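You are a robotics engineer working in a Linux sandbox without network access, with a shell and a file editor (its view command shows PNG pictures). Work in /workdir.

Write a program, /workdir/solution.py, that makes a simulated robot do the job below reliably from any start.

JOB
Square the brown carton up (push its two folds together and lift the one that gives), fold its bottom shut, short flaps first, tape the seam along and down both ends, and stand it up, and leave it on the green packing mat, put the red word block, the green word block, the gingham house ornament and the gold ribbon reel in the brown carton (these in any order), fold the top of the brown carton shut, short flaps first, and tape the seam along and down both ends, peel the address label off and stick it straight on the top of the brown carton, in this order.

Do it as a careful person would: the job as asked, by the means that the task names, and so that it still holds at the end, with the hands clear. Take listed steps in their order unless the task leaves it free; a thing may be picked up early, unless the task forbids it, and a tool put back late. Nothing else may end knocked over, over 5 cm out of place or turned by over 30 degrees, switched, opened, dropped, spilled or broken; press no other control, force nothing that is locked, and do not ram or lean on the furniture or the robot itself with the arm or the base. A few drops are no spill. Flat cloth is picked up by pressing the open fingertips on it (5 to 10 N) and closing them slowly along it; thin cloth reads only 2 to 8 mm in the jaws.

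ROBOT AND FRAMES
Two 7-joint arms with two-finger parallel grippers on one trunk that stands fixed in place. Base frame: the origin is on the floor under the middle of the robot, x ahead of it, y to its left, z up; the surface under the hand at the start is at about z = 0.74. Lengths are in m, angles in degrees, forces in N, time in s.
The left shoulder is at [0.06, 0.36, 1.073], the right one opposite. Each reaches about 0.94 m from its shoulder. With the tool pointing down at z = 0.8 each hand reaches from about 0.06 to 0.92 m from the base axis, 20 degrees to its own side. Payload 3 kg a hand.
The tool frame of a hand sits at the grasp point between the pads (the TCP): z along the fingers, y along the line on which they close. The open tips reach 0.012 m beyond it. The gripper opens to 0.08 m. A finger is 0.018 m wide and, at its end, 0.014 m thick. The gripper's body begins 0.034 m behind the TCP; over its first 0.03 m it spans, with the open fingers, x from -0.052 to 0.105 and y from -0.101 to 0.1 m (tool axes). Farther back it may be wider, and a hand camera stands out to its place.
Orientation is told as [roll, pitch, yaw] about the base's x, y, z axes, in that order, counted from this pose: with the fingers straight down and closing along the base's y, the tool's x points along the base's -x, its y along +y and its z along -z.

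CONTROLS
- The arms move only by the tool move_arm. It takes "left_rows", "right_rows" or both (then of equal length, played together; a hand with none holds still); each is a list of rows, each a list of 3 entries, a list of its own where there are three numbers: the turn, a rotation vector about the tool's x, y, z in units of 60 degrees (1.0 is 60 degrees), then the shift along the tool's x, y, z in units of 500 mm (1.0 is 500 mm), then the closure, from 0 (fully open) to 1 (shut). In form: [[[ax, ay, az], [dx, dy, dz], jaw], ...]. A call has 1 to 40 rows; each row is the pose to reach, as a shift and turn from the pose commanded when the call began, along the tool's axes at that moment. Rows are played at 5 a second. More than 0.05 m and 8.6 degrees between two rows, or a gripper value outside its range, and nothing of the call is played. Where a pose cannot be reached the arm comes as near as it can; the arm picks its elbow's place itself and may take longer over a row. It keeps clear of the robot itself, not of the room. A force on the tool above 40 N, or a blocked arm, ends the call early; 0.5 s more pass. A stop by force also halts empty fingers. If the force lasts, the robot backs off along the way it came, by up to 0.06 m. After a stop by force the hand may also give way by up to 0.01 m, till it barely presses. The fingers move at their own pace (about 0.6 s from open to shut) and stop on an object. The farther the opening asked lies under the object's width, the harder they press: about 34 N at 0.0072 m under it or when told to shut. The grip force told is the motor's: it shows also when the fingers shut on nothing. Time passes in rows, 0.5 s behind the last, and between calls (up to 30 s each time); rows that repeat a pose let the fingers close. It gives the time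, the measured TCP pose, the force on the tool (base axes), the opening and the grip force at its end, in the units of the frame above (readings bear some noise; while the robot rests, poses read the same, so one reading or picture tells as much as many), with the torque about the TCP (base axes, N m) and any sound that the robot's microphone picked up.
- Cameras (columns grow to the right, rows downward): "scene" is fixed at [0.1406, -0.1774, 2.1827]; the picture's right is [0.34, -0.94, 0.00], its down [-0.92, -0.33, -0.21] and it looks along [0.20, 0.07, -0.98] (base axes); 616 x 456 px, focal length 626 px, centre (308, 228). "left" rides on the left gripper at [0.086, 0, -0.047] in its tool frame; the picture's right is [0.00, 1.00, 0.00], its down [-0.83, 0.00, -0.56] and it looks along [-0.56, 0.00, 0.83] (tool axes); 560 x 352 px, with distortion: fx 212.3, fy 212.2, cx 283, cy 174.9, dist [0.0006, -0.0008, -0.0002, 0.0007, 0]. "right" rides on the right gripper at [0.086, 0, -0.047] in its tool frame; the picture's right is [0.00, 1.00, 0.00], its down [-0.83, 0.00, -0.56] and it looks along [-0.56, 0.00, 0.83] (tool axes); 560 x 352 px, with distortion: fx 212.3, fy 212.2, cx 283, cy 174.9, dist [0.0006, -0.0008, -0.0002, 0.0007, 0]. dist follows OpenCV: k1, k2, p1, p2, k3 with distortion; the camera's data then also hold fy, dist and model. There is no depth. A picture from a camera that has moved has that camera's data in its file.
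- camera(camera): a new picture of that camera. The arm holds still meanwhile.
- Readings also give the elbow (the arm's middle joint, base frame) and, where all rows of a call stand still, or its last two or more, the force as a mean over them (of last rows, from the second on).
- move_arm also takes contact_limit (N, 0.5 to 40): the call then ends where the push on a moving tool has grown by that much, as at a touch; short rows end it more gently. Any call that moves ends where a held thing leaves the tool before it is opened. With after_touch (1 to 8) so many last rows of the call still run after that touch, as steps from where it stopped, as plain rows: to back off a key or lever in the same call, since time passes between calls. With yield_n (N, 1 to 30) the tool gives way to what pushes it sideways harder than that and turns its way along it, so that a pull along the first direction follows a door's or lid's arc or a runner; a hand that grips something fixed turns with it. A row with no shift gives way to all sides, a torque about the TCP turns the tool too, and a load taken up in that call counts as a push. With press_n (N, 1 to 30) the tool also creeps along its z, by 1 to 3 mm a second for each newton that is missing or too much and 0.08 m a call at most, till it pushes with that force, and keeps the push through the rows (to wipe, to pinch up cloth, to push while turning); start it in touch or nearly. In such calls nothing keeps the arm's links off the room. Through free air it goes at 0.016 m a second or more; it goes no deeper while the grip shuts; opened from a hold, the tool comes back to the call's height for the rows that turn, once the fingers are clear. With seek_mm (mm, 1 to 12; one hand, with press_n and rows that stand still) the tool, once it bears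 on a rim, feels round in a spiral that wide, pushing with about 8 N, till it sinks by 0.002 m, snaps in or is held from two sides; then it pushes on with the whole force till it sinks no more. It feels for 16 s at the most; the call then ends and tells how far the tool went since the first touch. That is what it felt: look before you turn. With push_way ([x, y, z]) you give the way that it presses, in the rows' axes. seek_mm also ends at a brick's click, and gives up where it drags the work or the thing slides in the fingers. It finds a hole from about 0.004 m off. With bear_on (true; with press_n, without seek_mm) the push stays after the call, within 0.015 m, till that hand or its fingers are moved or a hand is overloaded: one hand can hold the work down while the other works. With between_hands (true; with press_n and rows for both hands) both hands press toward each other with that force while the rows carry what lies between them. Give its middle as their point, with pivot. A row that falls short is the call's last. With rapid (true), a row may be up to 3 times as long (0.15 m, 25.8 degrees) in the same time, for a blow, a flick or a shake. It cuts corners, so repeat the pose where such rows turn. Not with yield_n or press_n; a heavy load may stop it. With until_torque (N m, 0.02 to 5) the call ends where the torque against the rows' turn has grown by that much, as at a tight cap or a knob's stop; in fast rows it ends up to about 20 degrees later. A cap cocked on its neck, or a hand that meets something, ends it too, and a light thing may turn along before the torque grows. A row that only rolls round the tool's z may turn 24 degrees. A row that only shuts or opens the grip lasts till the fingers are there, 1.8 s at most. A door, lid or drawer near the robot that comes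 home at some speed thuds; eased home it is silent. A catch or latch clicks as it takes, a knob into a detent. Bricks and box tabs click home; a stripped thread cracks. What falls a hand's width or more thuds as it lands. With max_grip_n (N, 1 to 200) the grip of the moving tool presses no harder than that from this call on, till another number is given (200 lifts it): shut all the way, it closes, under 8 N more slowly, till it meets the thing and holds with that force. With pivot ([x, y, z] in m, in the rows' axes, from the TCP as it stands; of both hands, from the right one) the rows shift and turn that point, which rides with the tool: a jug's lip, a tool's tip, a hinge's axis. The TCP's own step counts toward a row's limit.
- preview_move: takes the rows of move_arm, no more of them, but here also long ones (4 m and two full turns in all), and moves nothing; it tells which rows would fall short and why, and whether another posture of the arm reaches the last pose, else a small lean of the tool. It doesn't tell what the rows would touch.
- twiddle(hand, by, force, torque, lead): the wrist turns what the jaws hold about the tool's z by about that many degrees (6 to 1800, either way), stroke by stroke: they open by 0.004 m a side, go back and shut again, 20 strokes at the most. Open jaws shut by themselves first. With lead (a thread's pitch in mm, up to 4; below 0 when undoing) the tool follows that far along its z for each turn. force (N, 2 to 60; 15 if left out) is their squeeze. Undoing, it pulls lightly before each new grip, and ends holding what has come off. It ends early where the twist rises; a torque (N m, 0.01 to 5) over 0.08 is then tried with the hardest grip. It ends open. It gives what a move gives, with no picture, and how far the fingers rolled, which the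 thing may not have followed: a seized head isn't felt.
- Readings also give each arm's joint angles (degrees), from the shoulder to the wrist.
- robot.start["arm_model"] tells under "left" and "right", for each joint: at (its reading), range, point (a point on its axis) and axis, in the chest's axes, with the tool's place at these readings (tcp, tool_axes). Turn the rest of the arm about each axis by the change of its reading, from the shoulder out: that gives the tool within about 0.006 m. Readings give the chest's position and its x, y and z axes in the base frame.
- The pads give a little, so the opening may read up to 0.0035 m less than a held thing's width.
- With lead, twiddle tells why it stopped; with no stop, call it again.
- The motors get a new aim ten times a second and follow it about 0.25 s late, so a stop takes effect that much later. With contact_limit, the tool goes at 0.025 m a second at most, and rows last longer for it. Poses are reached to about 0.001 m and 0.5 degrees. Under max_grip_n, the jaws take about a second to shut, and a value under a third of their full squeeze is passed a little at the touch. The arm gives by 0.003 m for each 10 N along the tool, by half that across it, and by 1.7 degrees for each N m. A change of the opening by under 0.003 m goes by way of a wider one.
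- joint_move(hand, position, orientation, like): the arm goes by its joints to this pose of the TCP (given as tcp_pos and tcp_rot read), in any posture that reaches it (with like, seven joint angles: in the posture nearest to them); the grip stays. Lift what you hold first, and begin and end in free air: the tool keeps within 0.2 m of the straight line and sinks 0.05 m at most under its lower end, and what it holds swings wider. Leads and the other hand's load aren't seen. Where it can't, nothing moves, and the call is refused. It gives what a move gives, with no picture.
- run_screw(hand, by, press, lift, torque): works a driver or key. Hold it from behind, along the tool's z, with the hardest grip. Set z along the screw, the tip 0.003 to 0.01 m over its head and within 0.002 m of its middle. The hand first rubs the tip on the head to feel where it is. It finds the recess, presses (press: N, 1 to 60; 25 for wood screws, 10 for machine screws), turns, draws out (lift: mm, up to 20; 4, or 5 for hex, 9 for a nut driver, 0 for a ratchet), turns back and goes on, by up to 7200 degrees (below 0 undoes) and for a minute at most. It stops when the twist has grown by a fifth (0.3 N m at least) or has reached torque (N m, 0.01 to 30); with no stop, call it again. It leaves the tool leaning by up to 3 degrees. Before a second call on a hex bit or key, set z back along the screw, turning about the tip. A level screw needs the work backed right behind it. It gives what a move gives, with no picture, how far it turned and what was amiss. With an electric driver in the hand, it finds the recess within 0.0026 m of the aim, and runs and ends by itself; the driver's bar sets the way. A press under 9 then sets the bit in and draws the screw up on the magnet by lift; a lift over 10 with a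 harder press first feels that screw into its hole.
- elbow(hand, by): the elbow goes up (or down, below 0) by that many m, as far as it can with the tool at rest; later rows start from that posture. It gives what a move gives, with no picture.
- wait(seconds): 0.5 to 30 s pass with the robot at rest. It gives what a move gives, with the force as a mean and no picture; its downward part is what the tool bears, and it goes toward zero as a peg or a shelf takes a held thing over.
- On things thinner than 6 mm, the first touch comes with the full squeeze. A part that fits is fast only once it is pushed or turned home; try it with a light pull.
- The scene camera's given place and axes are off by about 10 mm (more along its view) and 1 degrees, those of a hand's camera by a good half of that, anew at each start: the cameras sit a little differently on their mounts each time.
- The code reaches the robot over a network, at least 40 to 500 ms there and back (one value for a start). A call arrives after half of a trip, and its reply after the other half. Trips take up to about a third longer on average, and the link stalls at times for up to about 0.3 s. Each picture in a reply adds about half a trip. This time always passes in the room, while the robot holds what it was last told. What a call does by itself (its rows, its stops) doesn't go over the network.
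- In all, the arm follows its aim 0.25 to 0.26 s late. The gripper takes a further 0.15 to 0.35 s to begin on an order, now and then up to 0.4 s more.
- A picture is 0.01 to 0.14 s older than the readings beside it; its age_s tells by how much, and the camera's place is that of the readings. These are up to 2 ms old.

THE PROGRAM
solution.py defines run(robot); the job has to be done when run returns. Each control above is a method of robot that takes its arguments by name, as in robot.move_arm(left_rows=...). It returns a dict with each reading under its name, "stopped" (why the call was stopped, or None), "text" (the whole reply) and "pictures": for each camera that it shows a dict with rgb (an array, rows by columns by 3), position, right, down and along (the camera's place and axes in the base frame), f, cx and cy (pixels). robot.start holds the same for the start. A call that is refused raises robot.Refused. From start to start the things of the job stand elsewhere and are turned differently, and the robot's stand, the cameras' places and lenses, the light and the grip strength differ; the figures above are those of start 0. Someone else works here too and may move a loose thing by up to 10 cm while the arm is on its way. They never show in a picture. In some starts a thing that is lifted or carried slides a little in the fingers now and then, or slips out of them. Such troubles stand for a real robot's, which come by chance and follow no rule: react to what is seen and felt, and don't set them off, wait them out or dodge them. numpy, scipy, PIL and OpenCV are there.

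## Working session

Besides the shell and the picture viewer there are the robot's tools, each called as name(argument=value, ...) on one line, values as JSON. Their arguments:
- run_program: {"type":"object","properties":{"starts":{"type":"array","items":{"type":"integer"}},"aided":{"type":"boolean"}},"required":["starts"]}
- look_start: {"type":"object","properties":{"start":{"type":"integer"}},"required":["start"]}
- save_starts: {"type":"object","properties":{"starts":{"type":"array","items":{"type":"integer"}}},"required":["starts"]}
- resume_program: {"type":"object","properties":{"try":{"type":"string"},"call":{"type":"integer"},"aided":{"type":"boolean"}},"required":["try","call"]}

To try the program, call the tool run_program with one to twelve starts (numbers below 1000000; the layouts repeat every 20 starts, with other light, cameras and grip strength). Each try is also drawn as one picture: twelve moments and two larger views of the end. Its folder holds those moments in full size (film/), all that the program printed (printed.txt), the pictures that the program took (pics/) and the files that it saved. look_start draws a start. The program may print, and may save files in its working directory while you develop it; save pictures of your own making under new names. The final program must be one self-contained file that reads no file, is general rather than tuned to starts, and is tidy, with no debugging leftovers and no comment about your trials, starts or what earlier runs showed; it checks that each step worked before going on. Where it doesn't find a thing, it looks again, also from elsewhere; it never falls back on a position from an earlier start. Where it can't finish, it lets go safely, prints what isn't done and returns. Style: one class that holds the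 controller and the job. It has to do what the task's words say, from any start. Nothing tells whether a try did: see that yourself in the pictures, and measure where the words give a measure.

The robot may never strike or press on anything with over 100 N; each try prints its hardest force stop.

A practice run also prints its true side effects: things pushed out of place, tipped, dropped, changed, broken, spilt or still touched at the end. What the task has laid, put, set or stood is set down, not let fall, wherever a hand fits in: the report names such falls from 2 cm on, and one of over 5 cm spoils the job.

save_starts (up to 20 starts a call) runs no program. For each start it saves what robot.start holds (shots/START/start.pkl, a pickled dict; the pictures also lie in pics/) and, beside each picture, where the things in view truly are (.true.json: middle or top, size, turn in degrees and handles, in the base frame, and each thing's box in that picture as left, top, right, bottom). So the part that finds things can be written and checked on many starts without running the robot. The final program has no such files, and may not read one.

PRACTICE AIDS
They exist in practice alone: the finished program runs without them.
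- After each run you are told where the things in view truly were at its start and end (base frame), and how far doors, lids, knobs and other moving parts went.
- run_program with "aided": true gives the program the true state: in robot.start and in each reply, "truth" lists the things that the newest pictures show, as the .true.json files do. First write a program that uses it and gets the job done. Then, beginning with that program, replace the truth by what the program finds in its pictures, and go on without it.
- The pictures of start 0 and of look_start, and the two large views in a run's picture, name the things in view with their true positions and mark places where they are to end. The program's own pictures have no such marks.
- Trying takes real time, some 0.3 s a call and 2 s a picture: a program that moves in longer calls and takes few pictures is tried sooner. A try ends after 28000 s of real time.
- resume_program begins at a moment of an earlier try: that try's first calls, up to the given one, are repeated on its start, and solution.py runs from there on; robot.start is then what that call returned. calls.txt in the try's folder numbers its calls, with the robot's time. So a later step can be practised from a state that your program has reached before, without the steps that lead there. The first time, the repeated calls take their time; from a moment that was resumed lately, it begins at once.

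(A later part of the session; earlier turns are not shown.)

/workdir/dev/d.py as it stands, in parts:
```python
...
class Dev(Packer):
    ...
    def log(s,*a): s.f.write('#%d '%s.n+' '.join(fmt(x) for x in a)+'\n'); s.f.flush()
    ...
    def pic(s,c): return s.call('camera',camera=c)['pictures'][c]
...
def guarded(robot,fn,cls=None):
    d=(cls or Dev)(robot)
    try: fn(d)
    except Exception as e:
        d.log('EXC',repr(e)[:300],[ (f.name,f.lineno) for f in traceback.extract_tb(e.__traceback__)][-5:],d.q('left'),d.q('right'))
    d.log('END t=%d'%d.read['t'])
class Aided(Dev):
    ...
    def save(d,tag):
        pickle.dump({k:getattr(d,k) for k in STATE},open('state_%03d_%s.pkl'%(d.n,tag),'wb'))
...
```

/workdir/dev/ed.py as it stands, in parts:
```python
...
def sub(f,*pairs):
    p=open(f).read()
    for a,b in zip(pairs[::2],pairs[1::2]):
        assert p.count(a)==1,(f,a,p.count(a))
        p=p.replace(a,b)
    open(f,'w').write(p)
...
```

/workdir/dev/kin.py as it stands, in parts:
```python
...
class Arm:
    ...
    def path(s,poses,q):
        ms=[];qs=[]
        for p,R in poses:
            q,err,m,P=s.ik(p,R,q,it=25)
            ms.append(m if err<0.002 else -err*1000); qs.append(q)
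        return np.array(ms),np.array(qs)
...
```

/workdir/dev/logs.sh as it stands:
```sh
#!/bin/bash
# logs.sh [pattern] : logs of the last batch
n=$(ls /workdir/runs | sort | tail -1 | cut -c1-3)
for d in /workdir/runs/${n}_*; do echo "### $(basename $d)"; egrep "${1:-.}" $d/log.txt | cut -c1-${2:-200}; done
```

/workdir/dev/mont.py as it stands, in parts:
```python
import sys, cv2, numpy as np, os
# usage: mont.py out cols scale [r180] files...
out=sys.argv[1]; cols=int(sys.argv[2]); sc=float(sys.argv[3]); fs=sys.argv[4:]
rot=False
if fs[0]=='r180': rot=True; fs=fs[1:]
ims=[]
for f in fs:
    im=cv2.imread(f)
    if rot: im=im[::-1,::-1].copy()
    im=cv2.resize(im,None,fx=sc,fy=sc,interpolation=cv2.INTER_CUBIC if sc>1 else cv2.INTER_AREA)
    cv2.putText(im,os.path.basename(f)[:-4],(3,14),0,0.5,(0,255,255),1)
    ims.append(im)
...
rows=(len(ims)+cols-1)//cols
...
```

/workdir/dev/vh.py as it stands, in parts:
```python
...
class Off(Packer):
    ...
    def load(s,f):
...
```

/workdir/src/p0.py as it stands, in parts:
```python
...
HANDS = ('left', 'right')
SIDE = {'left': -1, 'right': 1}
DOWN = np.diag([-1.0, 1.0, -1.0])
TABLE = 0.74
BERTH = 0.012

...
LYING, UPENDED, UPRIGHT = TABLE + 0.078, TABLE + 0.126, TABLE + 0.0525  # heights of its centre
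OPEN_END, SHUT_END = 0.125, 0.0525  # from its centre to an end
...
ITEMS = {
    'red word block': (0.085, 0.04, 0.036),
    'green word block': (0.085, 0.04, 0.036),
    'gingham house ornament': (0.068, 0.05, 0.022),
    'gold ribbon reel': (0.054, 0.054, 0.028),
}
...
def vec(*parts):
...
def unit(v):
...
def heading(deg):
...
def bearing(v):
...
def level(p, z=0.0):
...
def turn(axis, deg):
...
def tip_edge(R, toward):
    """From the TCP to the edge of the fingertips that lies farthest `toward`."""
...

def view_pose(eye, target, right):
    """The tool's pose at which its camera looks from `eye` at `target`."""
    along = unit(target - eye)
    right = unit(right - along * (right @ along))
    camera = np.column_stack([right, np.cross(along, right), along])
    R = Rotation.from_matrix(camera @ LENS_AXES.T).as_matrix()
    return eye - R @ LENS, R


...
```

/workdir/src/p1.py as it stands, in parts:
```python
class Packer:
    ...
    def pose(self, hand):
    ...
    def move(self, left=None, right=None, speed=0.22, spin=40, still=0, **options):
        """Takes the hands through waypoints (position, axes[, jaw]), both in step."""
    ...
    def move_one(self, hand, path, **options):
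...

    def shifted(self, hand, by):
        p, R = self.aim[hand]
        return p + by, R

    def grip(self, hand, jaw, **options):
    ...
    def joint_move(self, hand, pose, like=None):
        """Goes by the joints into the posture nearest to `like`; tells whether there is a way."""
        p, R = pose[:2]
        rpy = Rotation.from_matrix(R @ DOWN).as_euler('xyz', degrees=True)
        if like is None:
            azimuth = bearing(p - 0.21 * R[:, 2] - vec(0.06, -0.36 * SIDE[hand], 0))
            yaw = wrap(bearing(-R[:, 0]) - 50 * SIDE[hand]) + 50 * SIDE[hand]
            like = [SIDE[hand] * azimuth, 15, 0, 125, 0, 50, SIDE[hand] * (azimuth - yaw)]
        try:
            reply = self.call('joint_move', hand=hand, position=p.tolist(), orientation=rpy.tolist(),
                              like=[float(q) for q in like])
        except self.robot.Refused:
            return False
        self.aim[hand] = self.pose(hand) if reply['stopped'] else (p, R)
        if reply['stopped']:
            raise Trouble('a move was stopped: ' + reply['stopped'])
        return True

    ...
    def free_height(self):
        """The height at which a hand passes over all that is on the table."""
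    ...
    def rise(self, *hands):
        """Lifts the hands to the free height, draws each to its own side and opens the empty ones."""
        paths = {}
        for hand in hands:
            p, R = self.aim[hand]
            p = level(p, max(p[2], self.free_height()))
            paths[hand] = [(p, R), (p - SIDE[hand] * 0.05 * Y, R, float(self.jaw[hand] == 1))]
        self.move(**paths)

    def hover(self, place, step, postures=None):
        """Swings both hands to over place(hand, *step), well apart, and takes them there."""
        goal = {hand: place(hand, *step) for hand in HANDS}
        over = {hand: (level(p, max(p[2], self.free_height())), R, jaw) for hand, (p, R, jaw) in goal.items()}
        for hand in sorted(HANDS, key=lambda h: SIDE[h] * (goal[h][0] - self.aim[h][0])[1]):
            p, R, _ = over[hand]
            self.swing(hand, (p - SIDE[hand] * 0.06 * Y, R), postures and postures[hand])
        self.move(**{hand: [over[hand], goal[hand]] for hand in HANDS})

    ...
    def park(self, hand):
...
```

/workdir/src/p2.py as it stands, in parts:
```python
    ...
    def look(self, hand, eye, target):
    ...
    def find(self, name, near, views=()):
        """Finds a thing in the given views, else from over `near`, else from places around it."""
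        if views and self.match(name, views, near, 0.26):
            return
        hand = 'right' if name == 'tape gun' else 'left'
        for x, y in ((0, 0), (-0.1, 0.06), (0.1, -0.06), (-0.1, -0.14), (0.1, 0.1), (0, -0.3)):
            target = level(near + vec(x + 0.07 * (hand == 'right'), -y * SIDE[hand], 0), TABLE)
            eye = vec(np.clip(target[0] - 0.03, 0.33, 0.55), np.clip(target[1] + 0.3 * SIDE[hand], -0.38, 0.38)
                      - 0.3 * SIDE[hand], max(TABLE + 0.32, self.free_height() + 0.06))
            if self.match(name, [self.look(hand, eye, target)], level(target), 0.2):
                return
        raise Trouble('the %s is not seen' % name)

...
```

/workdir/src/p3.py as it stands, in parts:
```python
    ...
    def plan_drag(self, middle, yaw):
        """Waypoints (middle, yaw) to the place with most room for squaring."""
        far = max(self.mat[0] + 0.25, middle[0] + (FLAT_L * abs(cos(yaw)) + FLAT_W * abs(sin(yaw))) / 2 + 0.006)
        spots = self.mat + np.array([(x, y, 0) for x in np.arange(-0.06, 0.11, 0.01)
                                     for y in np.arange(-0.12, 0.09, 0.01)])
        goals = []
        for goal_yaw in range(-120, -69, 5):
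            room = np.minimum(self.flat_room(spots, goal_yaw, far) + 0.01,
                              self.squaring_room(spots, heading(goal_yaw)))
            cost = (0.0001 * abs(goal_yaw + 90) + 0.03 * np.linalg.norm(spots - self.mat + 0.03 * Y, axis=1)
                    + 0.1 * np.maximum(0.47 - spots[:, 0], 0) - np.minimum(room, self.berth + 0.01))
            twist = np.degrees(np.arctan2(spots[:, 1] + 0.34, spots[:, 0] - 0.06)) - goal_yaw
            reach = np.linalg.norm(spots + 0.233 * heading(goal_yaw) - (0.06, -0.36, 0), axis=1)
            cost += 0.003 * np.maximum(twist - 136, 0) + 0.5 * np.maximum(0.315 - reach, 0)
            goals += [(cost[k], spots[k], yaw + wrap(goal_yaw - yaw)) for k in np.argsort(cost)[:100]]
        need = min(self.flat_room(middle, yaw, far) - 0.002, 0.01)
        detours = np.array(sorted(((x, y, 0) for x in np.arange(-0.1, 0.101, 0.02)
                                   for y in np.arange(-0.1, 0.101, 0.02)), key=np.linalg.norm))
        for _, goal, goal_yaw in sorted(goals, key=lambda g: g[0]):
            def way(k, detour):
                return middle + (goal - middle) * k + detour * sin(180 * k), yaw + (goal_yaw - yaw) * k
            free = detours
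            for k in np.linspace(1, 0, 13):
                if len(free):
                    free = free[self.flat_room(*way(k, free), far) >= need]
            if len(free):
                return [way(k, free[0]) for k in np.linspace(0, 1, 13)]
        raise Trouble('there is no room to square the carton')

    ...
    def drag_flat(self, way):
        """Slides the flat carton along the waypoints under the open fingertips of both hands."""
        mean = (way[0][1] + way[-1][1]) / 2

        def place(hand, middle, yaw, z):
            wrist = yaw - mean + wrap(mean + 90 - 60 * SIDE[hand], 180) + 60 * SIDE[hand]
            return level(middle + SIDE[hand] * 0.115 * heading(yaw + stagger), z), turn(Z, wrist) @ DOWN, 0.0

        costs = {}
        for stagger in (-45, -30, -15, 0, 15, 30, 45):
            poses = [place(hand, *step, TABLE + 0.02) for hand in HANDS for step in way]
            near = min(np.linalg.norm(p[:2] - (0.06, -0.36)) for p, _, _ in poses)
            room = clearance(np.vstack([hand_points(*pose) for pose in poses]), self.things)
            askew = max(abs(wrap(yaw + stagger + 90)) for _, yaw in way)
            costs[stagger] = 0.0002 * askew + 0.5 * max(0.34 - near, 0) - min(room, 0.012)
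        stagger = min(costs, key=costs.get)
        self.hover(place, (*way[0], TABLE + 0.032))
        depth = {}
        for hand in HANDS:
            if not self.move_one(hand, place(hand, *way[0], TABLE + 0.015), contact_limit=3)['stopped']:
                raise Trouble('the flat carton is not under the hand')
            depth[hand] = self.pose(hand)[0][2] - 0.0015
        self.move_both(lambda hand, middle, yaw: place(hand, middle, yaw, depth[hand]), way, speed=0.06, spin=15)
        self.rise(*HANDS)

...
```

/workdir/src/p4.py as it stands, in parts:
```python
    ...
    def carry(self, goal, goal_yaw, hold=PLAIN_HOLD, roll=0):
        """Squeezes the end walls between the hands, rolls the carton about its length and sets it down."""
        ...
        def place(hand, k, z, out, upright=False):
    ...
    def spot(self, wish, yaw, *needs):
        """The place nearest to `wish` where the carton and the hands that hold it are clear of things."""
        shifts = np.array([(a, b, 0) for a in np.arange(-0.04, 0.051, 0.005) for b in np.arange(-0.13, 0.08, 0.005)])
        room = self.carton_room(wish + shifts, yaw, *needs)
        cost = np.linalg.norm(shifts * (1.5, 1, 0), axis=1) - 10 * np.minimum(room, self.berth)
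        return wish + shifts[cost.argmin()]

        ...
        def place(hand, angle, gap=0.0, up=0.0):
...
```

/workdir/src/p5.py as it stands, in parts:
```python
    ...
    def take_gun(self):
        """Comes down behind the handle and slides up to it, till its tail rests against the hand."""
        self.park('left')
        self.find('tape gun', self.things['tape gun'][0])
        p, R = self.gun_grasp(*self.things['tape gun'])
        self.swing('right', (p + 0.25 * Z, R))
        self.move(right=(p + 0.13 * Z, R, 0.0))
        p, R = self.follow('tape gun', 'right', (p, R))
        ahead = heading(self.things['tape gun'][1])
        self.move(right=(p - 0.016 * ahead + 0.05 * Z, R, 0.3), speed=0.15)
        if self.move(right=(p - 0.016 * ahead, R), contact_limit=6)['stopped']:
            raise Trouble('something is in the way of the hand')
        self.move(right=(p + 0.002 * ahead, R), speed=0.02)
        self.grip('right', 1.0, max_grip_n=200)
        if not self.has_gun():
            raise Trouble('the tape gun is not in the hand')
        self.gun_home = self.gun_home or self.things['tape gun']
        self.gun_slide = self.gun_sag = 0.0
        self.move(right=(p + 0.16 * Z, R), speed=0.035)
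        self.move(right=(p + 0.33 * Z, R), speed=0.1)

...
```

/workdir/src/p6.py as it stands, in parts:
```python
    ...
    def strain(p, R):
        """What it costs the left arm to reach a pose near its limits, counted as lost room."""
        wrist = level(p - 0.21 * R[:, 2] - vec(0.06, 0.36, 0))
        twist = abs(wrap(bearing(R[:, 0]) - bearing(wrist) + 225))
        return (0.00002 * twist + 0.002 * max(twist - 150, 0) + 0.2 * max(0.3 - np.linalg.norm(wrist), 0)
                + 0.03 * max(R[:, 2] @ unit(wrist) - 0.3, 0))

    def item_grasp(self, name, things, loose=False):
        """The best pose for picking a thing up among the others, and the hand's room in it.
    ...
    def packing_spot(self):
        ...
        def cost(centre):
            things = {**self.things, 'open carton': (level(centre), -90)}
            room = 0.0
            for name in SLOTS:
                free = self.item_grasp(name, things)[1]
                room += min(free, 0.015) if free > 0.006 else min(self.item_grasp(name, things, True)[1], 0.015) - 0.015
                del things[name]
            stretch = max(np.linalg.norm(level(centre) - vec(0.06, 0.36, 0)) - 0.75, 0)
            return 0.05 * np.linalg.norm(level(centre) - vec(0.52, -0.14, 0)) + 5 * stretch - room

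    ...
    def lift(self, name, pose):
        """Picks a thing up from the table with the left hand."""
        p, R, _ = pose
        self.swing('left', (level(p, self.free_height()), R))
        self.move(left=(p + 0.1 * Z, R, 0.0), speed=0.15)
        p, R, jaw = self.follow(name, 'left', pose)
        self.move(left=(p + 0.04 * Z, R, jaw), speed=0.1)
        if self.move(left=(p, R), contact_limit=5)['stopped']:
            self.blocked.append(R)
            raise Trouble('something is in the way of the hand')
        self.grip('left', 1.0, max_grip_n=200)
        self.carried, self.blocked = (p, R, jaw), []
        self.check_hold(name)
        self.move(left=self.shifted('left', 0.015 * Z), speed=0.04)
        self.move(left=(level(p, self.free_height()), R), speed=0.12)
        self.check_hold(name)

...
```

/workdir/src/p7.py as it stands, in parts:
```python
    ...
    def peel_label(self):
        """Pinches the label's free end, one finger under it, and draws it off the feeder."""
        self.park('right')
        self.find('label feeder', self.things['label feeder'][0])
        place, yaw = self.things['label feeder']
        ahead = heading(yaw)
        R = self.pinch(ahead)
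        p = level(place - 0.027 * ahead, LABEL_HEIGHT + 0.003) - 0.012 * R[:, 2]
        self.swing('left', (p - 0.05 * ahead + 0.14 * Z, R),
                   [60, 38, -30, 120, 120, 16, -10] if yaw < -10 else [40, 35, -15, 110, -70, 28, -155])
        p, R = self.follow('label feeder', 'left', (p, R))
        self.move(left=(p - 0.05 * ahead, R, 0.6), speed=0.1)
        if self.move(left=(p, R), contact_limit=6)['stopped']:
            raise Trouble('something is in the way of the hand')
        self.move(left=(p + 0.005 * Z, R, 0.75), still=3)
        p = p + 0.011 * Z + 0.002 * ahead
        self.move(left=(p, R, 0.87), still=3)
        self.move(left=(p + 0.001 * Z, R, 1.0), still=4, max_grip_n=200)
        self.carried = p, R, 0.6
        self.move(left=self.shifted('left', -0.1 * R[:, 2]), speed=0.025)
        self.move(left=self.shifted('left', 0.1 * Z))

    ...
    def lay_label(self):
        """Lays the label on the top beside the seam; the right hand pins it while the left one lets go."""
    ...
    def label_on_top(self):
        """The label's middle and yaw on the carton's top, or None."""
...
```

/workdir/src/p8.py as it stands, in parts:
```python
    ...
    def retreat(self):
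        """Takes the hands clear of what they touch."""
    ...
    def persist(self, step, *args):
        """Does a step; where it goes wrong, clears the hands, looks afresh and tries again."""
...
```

```bash
cd /workdir && python3 - <<'E'
import sys; sys.path.insert(0,'dev')
from ed import *
sub('src/p0.py',"""TABLE = 0.74
""","""SHOULDER = {hand: np.array([0.06, -0.36 * SIDE[hand], 1.073]) for hand in HANDS}
TABLE = 0.74
""","""def view_pose(eye""",'''def wrist_offset(hand, p, R):
    """From the shoulder to the wrist."""
    return p - 0.21 * R[:, 2] - SHOULDER[hand]


def within_reach(hand, p, R):
    """The position, drawn toward the shoulder where the arm would be stretched."""
    arm = wrist_offset(hand, p, R)
    return p - unit(arm) * max(np.linalg.norm(arm) - 0.79, 0)


def view_pose(eye''')
sub('src/p1.py',"bearing(p - 0.21 * R[:, 2] - vec(0.06, -0.36 * SIDE[hand], 0))","bearing(wrist_offset(hand, p, R))",
"""            paths[hand] = [(p, R), (p - SIDE[hand] * 0.05 * Y, R, float(self.jaw[hand] == 1))]
""","""            paths[hand] = [(within_reach(hand, p, R), R),
                           (within_reach(hand, p - SIDE[hand] * 0.05 * Y, R), R, float(self.jaw[hand] == 1))]
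""","""        over = {hand: (level(p, max(p[2], self.free_height())), R, jaw) for hand, (p, R, jaw) in goal.items()}
""","""        over = {hand: (within_reach(hand, level(p, max(p[2], self.free_height())), R), R, jaw)
                for hand, (p, R, jaw) in goal.items()}
""","""    def shifted(self""",'''    def feel_to(self, hand, pose, limit, slack=0.0):
        """Moves to a pose, feeling for anything in the way; tells whether the hand came within `slack` of it."""
        stopped = self.move_one(hand, pose, contact_limit=limit)['stopped']
        return not stopped or np.linalg.norm(self.pose(hand)[0] - pose[0]) < slack

    def shifted(self''')
sub('src/p4.py',"""        cost = np.linalg.norm(shifts * (1.5, 1, 0), axis=1) - 10 * np.minimum(room, self.berth)
""","""        stretch = np.linalg.norm((wish + shifts - 0.14 * heading(yaw) - SHOULDER['left'])[:, :2], axis=1) - 0.74
        cost = (np.linalg.norm(shifts * (1.5, 1, 0), axis=1) + 3 * np.maximum(stretch, 0)
                - 10 * np.minimum(room, self.berth))
""")
sub('src/p6.py',"level(p - 0.21 * R[:, 2] - vec(0.06, 0.36, 0))","level(wrist_offset('left', p, R))",
"np.linalg.norm(level(centre) - vec(0.06, 0.36, 0))","np.linalg.norm(level(centre - SHOULDER['left']))",
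"""        self.move(left=(p, R), contact_limit=5)
        if self.pose('left')[0][2] > p[2] + 0.006:
""","""        if not self.feel_to('left', (p, R), 5, 0.006):
""","if self.move(left=(p, R), contact_limit=5)['stopped']:","if not self.feel_to('left', (p, R), 5, 0.003):")
sub('src/p7.py',"if self.move(left=(p, R), contact_limit=6)['stopped']:","if not self.feel_to('left', (p, R), 6, 0.005):")
sub('src/p5.py',"if self.move(right=(p - 0.016 * ahead, R), contact_limit=6)['stopped']:","if not self.feel_to('right', (p - 0.016 * ahead, R), 6):")
sub('src/p3.py',"""if not self.move_one(hand, place(hand, *way[0], TABLE + 0.015), contact_limit=3)['stopped']:""","""if self.feel_to(hand, place(hand, *way[0], TABLE + 0.015), 3):""",
"np.linalg.norm(spots + 0.233 * heading(goal_yaw) - (0.06, -0.36, 0), axis=1)","np.linalg.norm(spots + 0.233 * heading(goal_yaw) - level(SHOULDER['right']), axis=1)",
"np.linalg.norm(p[:2] - (0.06, -0.36))","np.linalg.norm(level(p - SHOULDER['right']))")
E
cat > dev/y9.py <<'E'
class Lab(Aided):
    verbose=False
    def call(d,c,**a):
        r=super().call(c,**a)
        if d.verbose and c=='move_arm':
            t=d.T['address label']; top=d.centre+SHUT_END*Z; f=lambda p:(vec((p-top)@d.u,(p-top)@np.cross(Z,d.u),(p-top)[2])*1000).round(1)
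            p,R=d.pose('right'); d.log('  v',r['stopped'] and r['stopped'][:30],'pin',f(p+tip_edge(R,-Z)),r['right_contact_force'],'L',r['left_contact_force'],'label',f(vec(*t['centre'])),t['tilt'],t['foot_top_z'])
            if 'contact_limit' in a: d.pic('right'); d.pic('left')
        return r
def job(d):
    rng=np.random.default_rng(int(abs(d.read['left_tcp_pos'][0])*1e4))
    d.persist(d.survey); d.persist(d.square_up); d.carry(vec(0.5,-0.16,LYING),-90,(0,0.045,0,(10,6))); d.save('lying'); c=d.centre.copy()
    d.centre=c+0.034*np.cross(Z,d.u)+(0.078-SHUT_END)*Z
    try:
        d.peel_label(); d.verbose=True; d.lay_label(); d.verbose=False; d.label_on_top()
    except Trouble as e: d.log('TROUBLE',e); d.retreat()
    d.verbose=False; d.centre=level(c,UPRIGHT); d.carried=None; d.park('right')
    for k in range(2):
        for name in ITEMS:
            try:
                d.find(name,d.things[name][0])
                things={**d.things,'open carton':(level(c),-90)}
                d.lift(name,d.item_grasp(name,things,True)[0]); p,R=d.aim['left']
                d.move(left=(p+0.5*(d.mat+vec(-0.05,0.28,0)-level(p)),turn(heading(rng.uniform(0,360)),rng.uniform(5,25))@R))
                d.grip('left',0.0); d.carried=None; d.call('wait',seconds=1)
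                t=d.T[name]; d.log('DROP',name,t['centre'],t['tilt'],t['foot_top_z'])
                near=level(t['centre']); d.look('left',vec(np.clip(near[0]-0.03,0.33,0.55),np.clip(near[1],-0.08,0.5),1.06),level(near,TABLE))
            except Trouble as e: d.log('TROUBLE',name,e); d.retreat(); d.carried=None
def run(robot): guarded(robot,job,Lab)
E
sed -i 's/for x, y in ((0, 0), (-0.1, 0.06), (0.1, -0.06), (-0.1, -0.14), (0.1, 0.1), (0, -0.3)):/&/' src/p2.py; dev/b.sh dev/y9.py
```

```text
(no output)
```

run_program(starts=[213,208,204,206], aided=true)

```text
start 213: the program ran to its end; ended at 413 s after 221 calls; force stops 1, the hardest at 40 N; side effects: order label is still touched; order noel was dropped, not set down; green word block was let fall 19 cm into its place; picture: runs/080_start213/film.png
truly, at the start (base frame, m): brown carton middle [0.461, -0.11, 0.742], turned -90.0 degrees; green packing mat top [0.466, -0.185, 0.74], turned -90.0 degrees; red word block middle [0.327, 0.068, 0.758], turned 151.0 degrees; brown carton inside top [0.416, -0.11, 0.818], turned -90.0 degrees; green word block middle [0.519, 0.214, 0.758], turned 91.0 degrees; gingham house ornament middle [0.494, 0.1, 0.751], turned 121.0 degrees; gold ribbon reel middle [0.325, 0.19, 0.754], turned -35.0 degrees; address label middle [0.584, 0.115, 0.815], turned -90.0 degrees; label feeder middle [0.622, 0.115, 0.777], turned -90.0 degrees; brown carton back wall middle [0.461, -0.26, 0.751], turned to 178.0 degrees (shut 90.0, open 0.0); brown carton back top flap middle [0.55, -0.26, 0.751], turned to 0.0 degrees (shut 90.0, open 0.0); brown carton back bottom flap middle [0.372, -0.26, 0.751], turned to 0.0 degrees (shut 90.0, open 0.0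); brown carton front top flap middle [0.55, -0.11, 0.742], turned to 0.0 degrees (shut 90.0, open 0.0); brown carton left wall middle [0.461, -0.075, 0.748], turned to 2.0 degrees (shut 90.0, open 0.0); brown carton left top flap middle [0.546, -0.075, 0.748], turned to 0.0 degrees (shut 90.0, open 0.0); brown carton front bottom flap middle [0.372, -0.11, 0.742], turned to 0.0 degrees (shut 90.0, open 0.0)
truly, at the end (base frame, m): brown carton middle [0.501, -0.157, 0.742], turned -89.0 degrees; red word block middle [0.327, 0.068, 0.758], turned 151.0 degrees; green word block middle [0.423, 0.086, 0.758], turned -99.0 degrees; gingham house ornament middle [0.494, 0.108, 0.751], turned 111.0 degrees; gold ribbon reel middle [0.325, 0.19, 0.754], turned -35.0 degrees; address label middle [0.351, 0.287, 0.964], turned -169.0 degrees; brown carton left bottom flap middle [0.414, -0.048, 0.819], turned to 0.0 degrees (shut 90.0, open 0.0); brown carton left wall middle [0.499, -0.047, 0.819], turned to 88.3 degrees (shut 90.0, open 0.0); label feeder middle [0.622, 0.115, 0.777], turned -90.0 degrees; brown carton left top flap middle [0.584, -0.046, 0.819], turned to 0.0 degrees (shut 90.0, open 0.0); brown carton back bottom flap middle [0.412, -0.162, 0.895], turned to 0.1 degrees (shut 90.0, open 0.0); brown carton back wall middle [0.501, -0.161, 0.895], turned to 91.7 degrees (shut 90.0, open 0.0)
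truly, parts that move: brown carton back wall turns from 90 (shut) to 0 (open) degrees: 178 at the start, 45 to 178 on the way, 91.7 at the end; brown carton back top flap turns from 90 (shut) to 0 (open) degrees: 0 at the start, 0 to 0.1 on the way, 0.1 at the end; brown carton back bottom flap turns from 90 (shut) to 0 (open) degrees: 0 at the start, 0 to 0.1 on the way, 0.1 at the end; brown carton front top flap turns from 90 (shut) to 0 (open) degrees: 0 at the start, 0 to 0.4 on the way, 0.4 at the end; brown carton left wall turns from 90 (shut) to 0 (open) degrees: 2 at the start, 2 to 135 on the way, 88.3 at the end; brown carton left top flap turns from 90 (shut) to 0 (open) degrees: 0 at the start, 0 to 0 on the way, 0 at the end; brown carton front bottom flap turns from 90 (shut) to 0 (open) degrees: 0 at the start, 0 to 0.1 on the way, 0.1 at the end; brown carton left bottom flap turns from 90 (shut) to 0 (open) degrees: 0 at the start, 0 to 0 on the way, 0 at the end

start 208: the program ran to its end; ended at 528 s after 267 calls; force stops 0; side effects: order noel was dropped, not set down; order joy was dropped, not set down; order house was dropped, not set down; order reel was dropped, not set down; red word block was let fall 20 cm into its place; green word block was let fall 17 cm into its place; picture: runs/080_start208/film.png
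truly, at the start (base frame, m): brown carton middle [0.505, -0.078, 0.742], turned -66.0 degrees; green packing mat top [0.516, -0.085, 0.74], turned -90.0 degrees; red word block middle [0.397, 0.192, 0.758], turned 143.0 degrees; green word block middle [0.397, 0.37, 0.758], turned 133.0 degrees; gingham house ornament middle [0.5, 0.166, 0.751], turned 4.0 degrees; gold ribbon reel middle [0.507, 0.303, 0.754], turned -47.0 degrees; address label middle [0.702, 0.217, 0.815], turned -126.0 degrees; brown carton back top flap middle [0.647, -0.18, 0.751], turned to 0.0 degrees (shut 90.0, open 0.0); brown carton back wall middle [0.565, -0.215, 0.751], turned to 178.0 degrees (shut 90.0, open 0.0); label feeder middle [0.733, 0.195, 0.777], turned -126.0 degrees; brown carton front top flap middle [0.586, -0.042, 0.742], turned to 0.0 degrees (shut 90.0, open 0.0); brown carton left top flap middle [0.568, -0.012, 0.748], turned to 0.0 degrees (shut 90.0, open 0.0); brown carton left wall middle [0.491, -0.046, 0.748], turned to 2.0 degrees (shut 90.0, open 0.0); brown carton back bottom flap middle [0.484, -0.251, 0.751], turned to 0.0 degrees (shut 90.0, open 0.0); brown carton front bottom flap middle [0.424, -0.114, 0.742], turned to 0.0 degrees (shut 90.0, open 0.0); brown carton left bottom flap middle [0.413, -0.08, 0.748], turned to 0.0 degrees (shut 90.0, open 0.0)
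truly, at the end (base frame, m): brown carton middle [0.501, -0.151, 0.742], turned -90.0 degrees; red word block middle [0.441, 0.193, 0.758], turned -136.0 degrees; green word block middle [0.493, 0.422, 0.76], turned -66.0 degrees; gingham house ornament middle [0.376, 0.096, 0.751], turned 110.0 degrees; gold ribbon reel middle [0.648, 0.212, 0.767], turned -30.0 degrees; address label middle [0.498, -0.163, 0.897], turned -180.0 degrees; brown carton left top flap middle [0.586, -0.045, 0.819], turned to 0.3 degrees (shut 90.0, open 0.0); brown carton left wall middle [0.501, -0.045, 0.819], turned to 85.4 degrees (shut 90.0, open 0.0); brown carton back top flap middle [0.59, -0.163, 0.895], turned to 0.4 degrees (shut 90.0, open 0.0); brown carton back wall middle [0.501, -0.163, 0.895], turned to 94.6 degrees (shut 90.0, open 0.0); brown carton left bottom flap middle [0.416, -0.046, 0.819], turned to 0.0 degrees (shut 90.0, open 0.0); brown carton back bottom flap middle [0.413, -0.164, 0.895], turned to 0.4 degrees (shut 90.0, open 0.0); label feeder middle [0.733, 0.195, 0.777], turned -126.0 degrees; brown carton front top flap middle [0.59, -0.151, 0.742], turned to 0.8 degrees (shut 90.0, open 0.0); brown carton right bottom flap middle [0.417, -0.27, 0.818], turned to -0.0 degrees (shut 90.0, open 0.0); brown carton front bottom flap middle [0.412, -0.152, 0.742], turned to 0.1 degrees (shut 90.0, open 0.0)
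truly, parts that move: brown carton back top flap turns from 90 (shut) to 0 (open) degrees: 0 at the start, 0 to 0.5 on the way, 0.4 at the end; brown carton back wall turns from 90 (shut) to 0 (open) degrees: 178 at the start, 45 to 178 on the way, 94.6 at the end; brown carton front top flap turns from 90 (shut) to 0 (open) degrees: 0 at the start, 0 to 0.8 on the way, 0.8 at the end; brown carton left top flap turns from 90 (shut) to 0 (open) degrees: 0 at the start, 0 to 0.4 on the way, 0.3 at the end; brown carton left wall turns from 90 (shut) to 0 (open) degrees: 2 at the start, 2 to 135 on the way, 85.4 at the end; brown carton back bottom flap turns from 90 (shut) to 0 (open) degrees: 0 at the start, 0 to 0.5 on the way, 0.4 at the end; brown carton front bottom flap turns from 90 (shut) to 0 (open) degrees: 0 at the start, 0 to 0.1 on the way, 0.1 at the end; brown carton left bottom flap turns from 90 (shut) to 0 (open) degrees: 0 at the start, 0 to 0 on the way, 0 at the end

start 204: the program ran to its end; ended at 418 s after 234 calls; force stops 1, the hardest at 45 N; side effects: order noel was dropped, not set down; order reel was dropped, not set down; order joy was dropped, not set down; red word block was let fall 20 cm into its place; green word block was let fall 18 cm into its place; gold ribbon reel was let fall 21 cm into its place; picture: runs/080_start204/film.png
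truly, at the start (base frame, m): brown carton middle [0.479, -0.127, 0.742], turned -86.0 degrees; green packing mat top [0.566, -0.185, 0.74], turned -90.0 degrees; red word block middle [0.457, 0.063, 0.758], turned -95.0 degrees; brown carton inside top [0.435, -0.13, 0.818], turned -86.0 degrees; green word block middle [0.449, 0.203, 0.758], turned 51.0 degrees; gingham house ornament middle [0.604, 0.044, 0.751], turned 140.0 degrees; gold ribbon reel middle [0.572, 0.172, 0.754], turned 41.0 degrees; address label middle [0.663, 0.166, 0.815], turned -90.0 degrees; label feeder middle [0.701, 0.166, 0.777], turned -90.0 degrees; brown carton back top flap middle [0.578, -0.271, 0.751], turned to 0.0 degrees (shut 90.0, open 0.0); brown carton back wall middle [0.489, -0.277, 0.751], turned to 178.0 degrees (shut 90.0, open 0.0); brown carton front top flap middle [0.568, -0.122, 0.742], turned to 0.0 degrees (shut 90.0, open 0.0); brown carton left top flap middle [0.562, -0.087, 0.748], turned to 0.0 degrees (shut 90.0, open 0.0); brown carton left wall middle [0.477, -0.092, 0.748], turned to 2.0 degrees (shut 90.0, open 0.0); brown carton back bottom flap middle [0.4, -0.282, 0.751], turned to 0.0 degrees (shut 90.0, open 0.0); brown carton front bottom flap middle [0.391, -0.133, 0.742], turned to 0.0 degrees (shut 90.0, open 0.0)
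truly, at the end (base frame, m): brown carton middle [0.495, -0.09, 0.742], turned -87.0 degrees; green packing mat top [0.566, -0.185, 0.74], turned -90.0 degrees; red word block middle [0.434, 0.079, 0.758], turned -47.0 degrees; brown carton inside top [0.45, -0.093, 0.818], turned -87.0 degrees; green word block middle [0.46, 0.134, 0.758], turned 148.0 degrees; gingham house ornament middle [0.603, 0.053, 0.751], turned 135.0 degrees; gold ribbon reel middle [0.591, 0.116, 0.754], turned 132.0 degrees; address label middle [0.498, -0.18, 0.869], turned -176.0 degrees; brown carton left top flap middle [0.576, -0.019, 0.805], turned to 1.6 degrees (shut 90.0, open 0.0); label feeder middle [0.701, 0.166, 0.777], turned -89.0 degrees; brown carton left wall middle [0.491, -0.023, 0.806], turned to 54.3 degrees (shut 90.0, open 0.0); brown carton back top flap middle [0.589, -0.173, 0.867], turned to 0.4 degrees (shut 90.0, open 0.0); brown carton left bottom flap middle [0.406, -0.028, 0.806], turned to 0.0 degrees (shut 90.0, open 0.0); brown carton front top flap middle [0.584, -0.085, 0.742], turned to -0.0 degrees (shut 90.0, open 0.0); brown carton back wall middle [0.5, -0.178, 0.867], turned to 125.7 degrees (shut 90.0, open 0.0); brown carton back bottom flap middle [0.411, -0.183, 0.867], turned to 0.1 degrees (shut 90.0, open 0.0)
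truly, parts that move: brown carton back top flap turns from 90 (shut) to 0 (open) degrees: 0 at the start, 0 to 4.7 on the way, 0.4 at the end; brown carton back wall turns from 90 (shut) to 0 (open) degrees: 178 at the start, 45 to 178 on the way, 125.7 at the end; brown carton front top flap turns from 90 (shut) to 0 (open) degrees: 0 at the start, 0 to 4.5 on the way, -0 at the end; brown carton left top flap turns from 90 (shut) to 0 (open) degrees: 0 at the start, 0 to 3 on the way, 1.6 at the end; brown carton left wall turns from 90 (shut) to 0 (open) degrees: 2 at the start, 2 to 135 on the way, 54.3 at the end; brown carton back bottom flap turns from 90 (shut) to 0 (open) degrees: 0 at the start, 0 to 0.1 on the way, 0.1 at the end; brown carton front bottom flap turns from 90 (shut) to 0 (open) degrees: 0 at the start, 0 to 0.2 on the way, 0.2 at the end; brown carton left bottom flap turns from 90 (shut) to 0 (open) degrees: 0 at the start, 0 to 0 on the way, 0 at the end

start 206: the program ran to its end; ended at 461 s after 255 calls; force stops 0; side effects: order noel on the floor; order joy was dropped, not set down; order reel was dropped, not set down; order noel was dropped, not set down; red word block was let fall 17 cm into its place; gingham house ornament was let fall 4 cm into its place; picture: runs/080_start206/film.png
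truly, at the start (base frame, m): brown carton middle [0.499, -0.117, 0.742], turned -58.0 degrees; green packing mat top [0.466, -0.185, 0.74], turned -90.0 degrees; red word block middle [0.386, 0.069, 0.758], turned -143.0 degrees; brown carton inside top [0.461, -0.141, 0.818], turned -58.0 degrees; green word block middle [0.341, 0.173, 0.758], turned 46.0 degrees; gingham house ornament middle [0.503, 0.115, 0.751], turned -48.0 degrees; gold ribbon reel middle [0.514, 0.214, 0.754], turned -178.0 degrees; address label middle [0.633, 0.108, 0.815], turned -59.0 degrees; brown carton back bottom flap middle [0.504, -0.291, 0.751], turned to 0.0 degrees (shut 90.0, open 0.0); brown carton back wall middle [0.579, -0.243, 0.751], turned to 178.0 degrees (shut 90.0, open 0.0); brown carton front bottom flap middle [0.424, -0.164, 0.742], turned to 0.0 degrees (shut 90.0, open 0.0); brown carton back top flap middle [0.654, -0.196, 0.751], turned to 0.0 degrees (shut 90.0, open 0.0); brown carton left bottom flap middle [0.408, -0.132, 0.748], turned to 0.0 degrees (shut 90.0, open 0.0); brown carton left wall middle [0.48, -0.087, 0.748], turned to 2.0 degrees (shut 90.0, open 0.0); label feeder middle [0.666, 0.127, 0.777], turned -59.0 degrees; brown carton front top flap middle [0.574, -0.069, 0.742], turned to 0.0 degrees (shut 90.0, open 0.0)
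truly, at the end (base frame, m): brown carton middle [0.502, -0.155, 0.742], turned -90.0 degrees; red word block middle [0.399, 0.112, 0.782], turned -136.0 degrees; gingham house ornament middle [0.5, 0.116, 0.751], turned -45.0 degrees; gold ribbon reel middle [0.469, 0.161, 0.754], turned -161.0 degrees; address label middle [0.502, -0.162, 0.897], turned -180.0 degrees; label feeder middle [0.665, 0.127, 0.777], turned -59.0 degrees; brown carton left wall middle [0.502, -0.051, 0.818], turned to 83.7 degrees (shut 90.0, open 0.0); brown carton left bottom flap middle [0.417, -0.051, 0.818], turned to 0.0 degrees (shut 90.0, open 0.0); brown carton left top flap middle [0.586, -0.05, 0.818], turned to 0.1 degrees (shut 90.0, open 0.0); brown carton back wall middle [0.502, -0.171, 0.895], turned to 96.3 degrees (shut 90.0, open 0.0); brown carton back bottom flap middle [0.413, -0.171, 0.895], turned to 0.1 degrees (shut 90.0, open 0.0); brown carton back top flap middle [0.591, -0.17, 0.894], turned to 0.5 degrees (shut 90.0, open 0.0); brown carton front bottom flap middle [0.413, -0.155, 0.742], turned to 0.1 degrees (shut 90.0, open 0.0); brown carton front top flap middle [0.591, -0.154, 0.742], turned to 0.2 degrees (shut 90.0, open 0.0)
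truly, parts that move: brown carton back bottom flap turns from 90 (shut) to 0 (open) degrees: 0 at the start, 0 to 0.1 on the way, 0.1 at the end; brown carton back wall turns from 90 (shut) to 0 (open) degrees: 178 at the start, 45 to 178 on the way, 96.3 at the end; brown carton front bottom flap turns from 90 (shut) to 0 (open) degrees: 0 at the start, 0 to 0.1 on the way, 0.1 at the end; brown carton back top flap turns from 90 (shut) to 0 (open) degrees: 0 at the start, 0 to 0.6 on the way, 0.5 at the end; brown carton left bottom flap turns from 90 (shut) to 0 (open) degrees: 0 at the start, 0 to 0 on the way, 0 at the end; brown carton left wall turns from 90 (shut) to 0 (open) degrees: 2 at the start, 2 to 135 on the way, 83.7 at the end; brown carton front top flap turns from 90 (shut) to 0 (open) degrees: 0 at the start, 0 to 0.2 on the way, 0.2 at the end; brown carton left top flap turns from 90 (shut) to 0 (open) degrees: 0 at the start, 0 to 0.1 on the way, 0.1 at the end
```

```bash
cd /workdir; dev/logs.sh "TROUBLE|EXC|END|  v |label |offset|DROP" 170 | awk '!/  v /|| ++n%11>3 || n%11==0'
```

```text
### 080_start204
#120   offset [1.7,0.,-3.5] [0.,-0.5,0.]
#125   v None pin [42.4,-32.9,10.1] [0.2, -0.3, -0.1] L [0.1, 0.5, 3.5] label [10.1,-35.4,14.] 0 [0.897, 0.922]
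#126   v stopped in row 1 (right hand): pin [42.4,-33.5,1.7] [0.2, 0.7, 0.7] L [0.3, -0.8, 0.1] label [10.1,-35.4,14.] 0 [0.897, 0.922]
#129   v None pin [42.4,-33.5,1.7] [0.0, 0.3, 0.1] L [-0.4, -0.3, -0.5] label [7.1,-35.4,11.] 0 [0.897, 0.917]
#130   v None pin [42.5,-33.5,1.6] [0.4, -0.1, 0.1] L [0.8, 0.1, -0.5] label [-37.9,-34.2,11.] 0 [0.897, 0.917]
#131   v None pin [41.5,-34.2,19.7] [-1.1, -0.1, 0.6] L [-0.6, -0.5, -0.6] label [-36.9,-34.2,11.] 0 [0.897, 0.917]
#132   v None pin [90.9,-35.7,117.7] [0.9, -0.1, 0.3] L [-0.5, 0.0, 0.8] label [-49.9,-32.2,0.] 0 [0.896, 0.897]
#136   label 1.06 (array([-0.03133333,  0.048     ,  0.0525    ]), '2.3') (array([-0.03233313,  0.04977265,  0.0525    ]), -178.0, 0, [0.896, 0.897])
#150 DROP red word block [0.441, 0.085, 0.758] 0 [0.74, 0.776]
#165 DROP green word block [0.46, 0.134, 0.758] 0 [0.74, 0.776]
#171 TROUBLE gingham house ornament a move was stopped: stopped in row 4 (left hand): the force on the tool passed its limit at 45 N (the readings are from after the stop
#187 DROP gold ribbon reel [0.544, 0.139, 0.754] 0 [0.74, 0.768]
#196 TROUBLE red word block something is in the way of the hand
#206 TROUBLE green word block something is in the way of the hand
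#216 TROUBLE gingham house ornament something is in the way of the hand
#232 DROP gold ribbon reel [0.591, 0.116, 0.754] 180 [0.74, 0.768]
#234 END t=417
### 080_start206
#128   v None pin [385.1,-88.,172.4] [-0.3, 0.6, -0.2] L [0.3, 0.2, 0.2] label [22.5,-35.1,62.] 60 [0.919, 0.996]
#130   offset [-1.3,0.,-3.6] [0.,0.,0.]
#132   v None pin [384.7,-88.,171.9] [0.1, 0.3, -0.2] L [-0.1, 0.2, 0.4] label [23.6,-33.1,37.] 54 [0.896, 0.969]
#139   v None pin [41.5,-33.6,0.8] [-1.3, 0.7, 0.6] L [0.4, 0.2, -0.9] label [5.6,-32.9,11.] 0 [0.896, 0.918]
#140   v None pin [41.5,-33.6,0.8] [0.4, 0.3, 0.1] L [0.4, 0.6, -0.3] label [1.6,-32.9,1.] 0 [0.896, 0.897]
#141   v None pin [41.8,-34.7,19.7] [-0.5, -0.5, 0.1] L [0.3, -0.5, 0.1] label [1.6,-32.9,1.] 0 [0.896, 0.897]
#142   v None pin [91.2,-34.7,118.7] [0.9, 0.5, -0.3] L [-0.7, 0.4, 0.5] label [1.6,-32.9,1.] 0 [0.896, 0.897]
#146   label 1.02 (array([-0.03266667, -0.00266667,  0.0525    ]), '0.0') (array([-0.03288765, -0.00184615,  0.0535    ]), -180.0, 0, [0.896, 0.897])
#160 DROP red word block [0.402, 0.099, 0.758] 0 [0.74, 0.776]
#175 DROP green word block [0.483, -0.394, 0.02] 90 [0.0, 0.04]
#187 TROUBLE gingham house ornament a move was stopped: stopped in row 8 (left hand): the held thing left the tool; the commanded pose is now the measured one
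#203 DROP gold ribbon reel [0.467, 0.152, 0.765] 29 [0.735, 0.796]
#218 DROP red word block [0.399, 0.113, 0.782] 90 [0.74, 0.825]
#232 TROUBLE green word block the green word block is not seen
#242 TROUBLE gingham house ornament something is in the way of the hand
#252 TROUBLE gold ribbon reel something is in the way of the hand
#255 END t=461
### 080_start208
#128   v None pin [286.6,-84.2,172.] [-0.6, -0.2, 0.4] L [-0.6, 0.1, 0.3] label [20.2,-34.,64.] 60 [0.922, 0.999]
#130   offset [1.7,0.,-0.4] [0.,-0.5,0.]
#132   v None pin [286.8,-84.,172.2] [0.0, 0.4, -0.8] L [0.6, 0.4, -0.2] label [23.2,-36.,37.] 54 [0.897, 0.97]
#133   v None pin [286.8,-84.1,172.2] [0.3, 0.2, 0.9] L [-0.6, 0.2, 2.4] label [10.2,-36.,13.] 0 [0.897, 0.922]
#135   v None pin [41.4,-34.4,10.5] [-0.1, -0.1, 0.1] L [0.9, -0.7, 2.2] label [10.2,-36.,13.] 0 [0.897, 0.922]
#141   v None pin [42.5,-33.7,19.4] [-0.1, 0.3, -0.4] L [-0.3, 0.0, 0.3] label [5.2,-36.,1.] 0 [0.897, 0.897]
#142   v None pin [93.1,-33.3,117.] [0.4, 0.6, 0.1] L [-0.2, 0.3, -0.5] label [5.2,-36.,1.] 0 [0.897, 0.897]
#146   label 0.88 (array([-0.036     , -0.00466667,  0.0525    ]), '0.0') (array([-0.036     , -0.00522222,  0.0535    ]), -180.0, 0, [0.897, 0.897])
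#160 DROP red word block [0.411, 0.18, 0.758] 0 [0.74, 0.776]
#175 DROP green word block [0.44, 0.288, 0.758] 0 [0.74, 0.776]
#190 DROP gingham house ornament [0.507, 0.173, 0.751] 0 [0.74, 0.762]
#205 DROP gold ribbon reel [0.648, 0.212, 0.767] 90 [0.735, 0.798]
#220 DROP red word block [0.44, 0.196, 0.758] 0 [0.74, 0.776]
#235 DROP green word block [0.493, 0.422, 0.76] 90 [0.74, 0.78]
#250 DROP gingham house ornament [0.376, 0.096, 0.751] 0 [0.74, 0.762]
#264 TROUBLE gold ribbon reel the gold ribbon reel is not seen
#267 END t=527
### 080_start213
#125 TROUBLE the left arm finds no way
#126   v None pin [384.7,-89.2,172.] [-1.0, -0.6, -0.2] L [-0.5, 0.2, -0.6] label [-275.6,-21.2,120.] 59 [0.977, 1.055]
#127   v None pin [384.9,-89.5,201.9] [0.4, -0.3, 0.6] L [-0.2, -0.2, -0.2] label [-275.6,-21.2,120.] 59 [0.977, 1.055]
#128   v None pin [435.8,-90.6,202.7] [0.1, -0.7, -0.1] L [0.0, 0.5, -0.1] label [-325.6,-19.5,121.] 59 [0.978, 1.056]
#135 TROUBLE red word block a move was stopped: stopped in row 4 (left hand): the force on the tool passed its limit at 40 N (the readings are from after the stop); the c
#151 DROP green word block [0.425, 0.084, 0.758] 0 [0.74, 0.776]
#166 DROP gingham house ornament [0.494, 0.106, 0.751] 0 [0.74, 0.762]
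#175 TROUBLE gold ribbon reel something is in the way of the hand
#185 TROUBLE red word block something is in the way of the hand
#195 TROUBLE green word block something is in the way of the hand
#205 TROUBLE gingham house ornament something is in the way of the hand
#215 TROUBLE gold ribbon reel something is in the way of the hand
#218 END t=413
```

```bash
cd /workdir && grep -h "refusal" runs/080_start213/log.txt runs/079_start213/log.txt | cut -c1-250; sed -n '/^#16[5-9]/,/^#174/p' runs/080_start204/log.txt | cut -c1-160|head; sed -n 166,172p runs/080_start204/calls.txt | tr '\n' ';'; sed -n '/^#175/,/^#187 TR/p' runs/080_start206/log.txt | cut -c1-160; sed -n 179,188p runs/080_start206/calls.txt | tr '\n' ';'; sed -n '/^#218/,$p' runs/080_start206/log.txt | cut -c1-130 | tail -9; python3 - <<'E'
import json,glob,numpy as np
for r,a,b in (('204',165,171),('206',175,187),('206',232,252)):
    for f in sorted(glob.glob('runs/080_start%s/p*_left.json'%r)):
        n=int(f.split('/p')[1][:3])
        if a<n<b: d=json.load(open(f)); R=np.array(d['R']); print(r,n,np.round(d['tcp'],3),'y',R[:,1].round(2),'z',R[:,2].round(2))
E
python3 dev/mont.py view/a.png 3 1 runs/080_start208/p237_left.png runs/080_start208/p207_left.png runs/080_start206/p220_left.png runs/080_start204/p169_left.png runs/080_start206/p182_left.png runs/080_start208/p254_left.png
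```

```text
#125   refusal it found no way there; nothing moved
#125   refusal it found no way there; nothing moved
#125   refusal it found no way there; nothing moved
#656   refusal it found no way there; nothing moved
#165 DROP green word block [0.46, 0.134, 0.758] 0 [0.74, 0.776]
#169   ornament True 2.04 [0.604,0.05] -133 err [-0.,-0.,0.]
#171  ! stopped in row 4 (left hand): the force on the tool passed its limit at 45 N (the readings are from after the stop); the commanded pose is now the measu
#171 TROUBLE gingham house ornament a move was stopped: stopped in row 4 (left hand): the force on the tool passed its limit at 45 N (the readings are from afte
#176   reel True 1.91 [0.571,0.171] 0 err [-1.,-1.,0.]
#179   reel True 2.07 [0.571,0.171] 0 err [-1.,-1.,0.]
#182   hold 0.052 [-2.,-0.,14.] 0
#184   hold 0.052 [-3.,0.,14.] 0
#186  ! heard: thud
#187 DROP gold ribbon reel [0.544, 0.139, 0.754] 0 [0.74, 0.768]
166 317.8 s joint_move;167 317.9 s camera;168 319.7 s joint_move;169 319.8 s camera;170 322.0 s joint_move;171 323.7 s move_arm;172 325.1 s move_arm;#175 DROP green word block [0.483, -0.394, 0.02] 90 [0.0, 0.04]
#179   ornament True 1.95 [0.502,0.114] 42 err [-1.,-1.,1.]
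#182   ornament True 2.02 [0.501,0.113] 42 err [-2.,-2.,1.]
#185   hold 0.049 [2.,0.,11.] 0
#187  ! stopped in row 8 (left hand): the held thing left the tool; the commanded pose is now the measured one
#187 TROUBLE gingham house ornament a move was stopped: stopped in row 8 (left hand): the held thing left the tool; the commanded pose is now the measured one
179 348.3 s camera;180 353.3 s joint_move;181 354.8 s move_arm;182 354.9 s camera;183 356.8 s move_arm;184 359.0 s move_arm;185 360.7 s move_arm;186 361.7 s move_arm;187 363.8 s move_arm;188 365.3 s move_arm;#232   green False 0.63 [0.351,-0.329] 0 err [-132.,65.,86.]
#232 TROUBLE green word block the green word block is not seen
#237   ornament True 1.93 [0.499,0.115] 44 err [-1.,-1.,-0.]
#240   ornament True 1.97 [0.497,0.115] 45 err [-3.,-1.,1.]
#242 TROUBLE gingham house ornament something is in the way of the hand
#247   reel True 1.70 [0.468,0.162] 0 err [-1.,1.,0.]
#250   reel True 1.96 [0.468,0.161] 0 err [-1.,-0.,0.]
#252 TROUBLE gold ribbon reel something is in the way of the hand
#255 END t=461
204 167 [0.496 0.134 0.988] y [-0.  1. -0.] z [-0.32 -0.   -0.95]
204 169 [0.622 0.042 0.992] y [0.   1.   0.01] z [-0.25  0.01 -0.97]
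206 177 [ 0.517 -0.134  1.01 ] y [ 0.06  0.71 -0.7 ] z [-0.35 -0.64 -0.68]
206 179 [0.538 0.114 0.988] y [-0.  1. -0.] z [-0.32 -0.   -0.95]
206 182 [0.502 0.114 0.862] y [ 0.68 -0.73 -0.  ] z [-0. -0. -1.]
206 237 [0.538 0.114 0.988] y [-0.  1. -0.] z [-0.33 -0.   -0.95]
206 240 [0.5   0.115 0.86 ] y [ 0.71 -0.71  0.  ] z [ 0.  0. -1.]
206 247 [0.551 0.213 0.988] y [-0.  1. -0.] z [-0.32 -0.   -0.95]
206 250 [0.468 0.163 0.868] y [0.98 0.17 0.  ] z [-0.04  0.26 -0.97]
```

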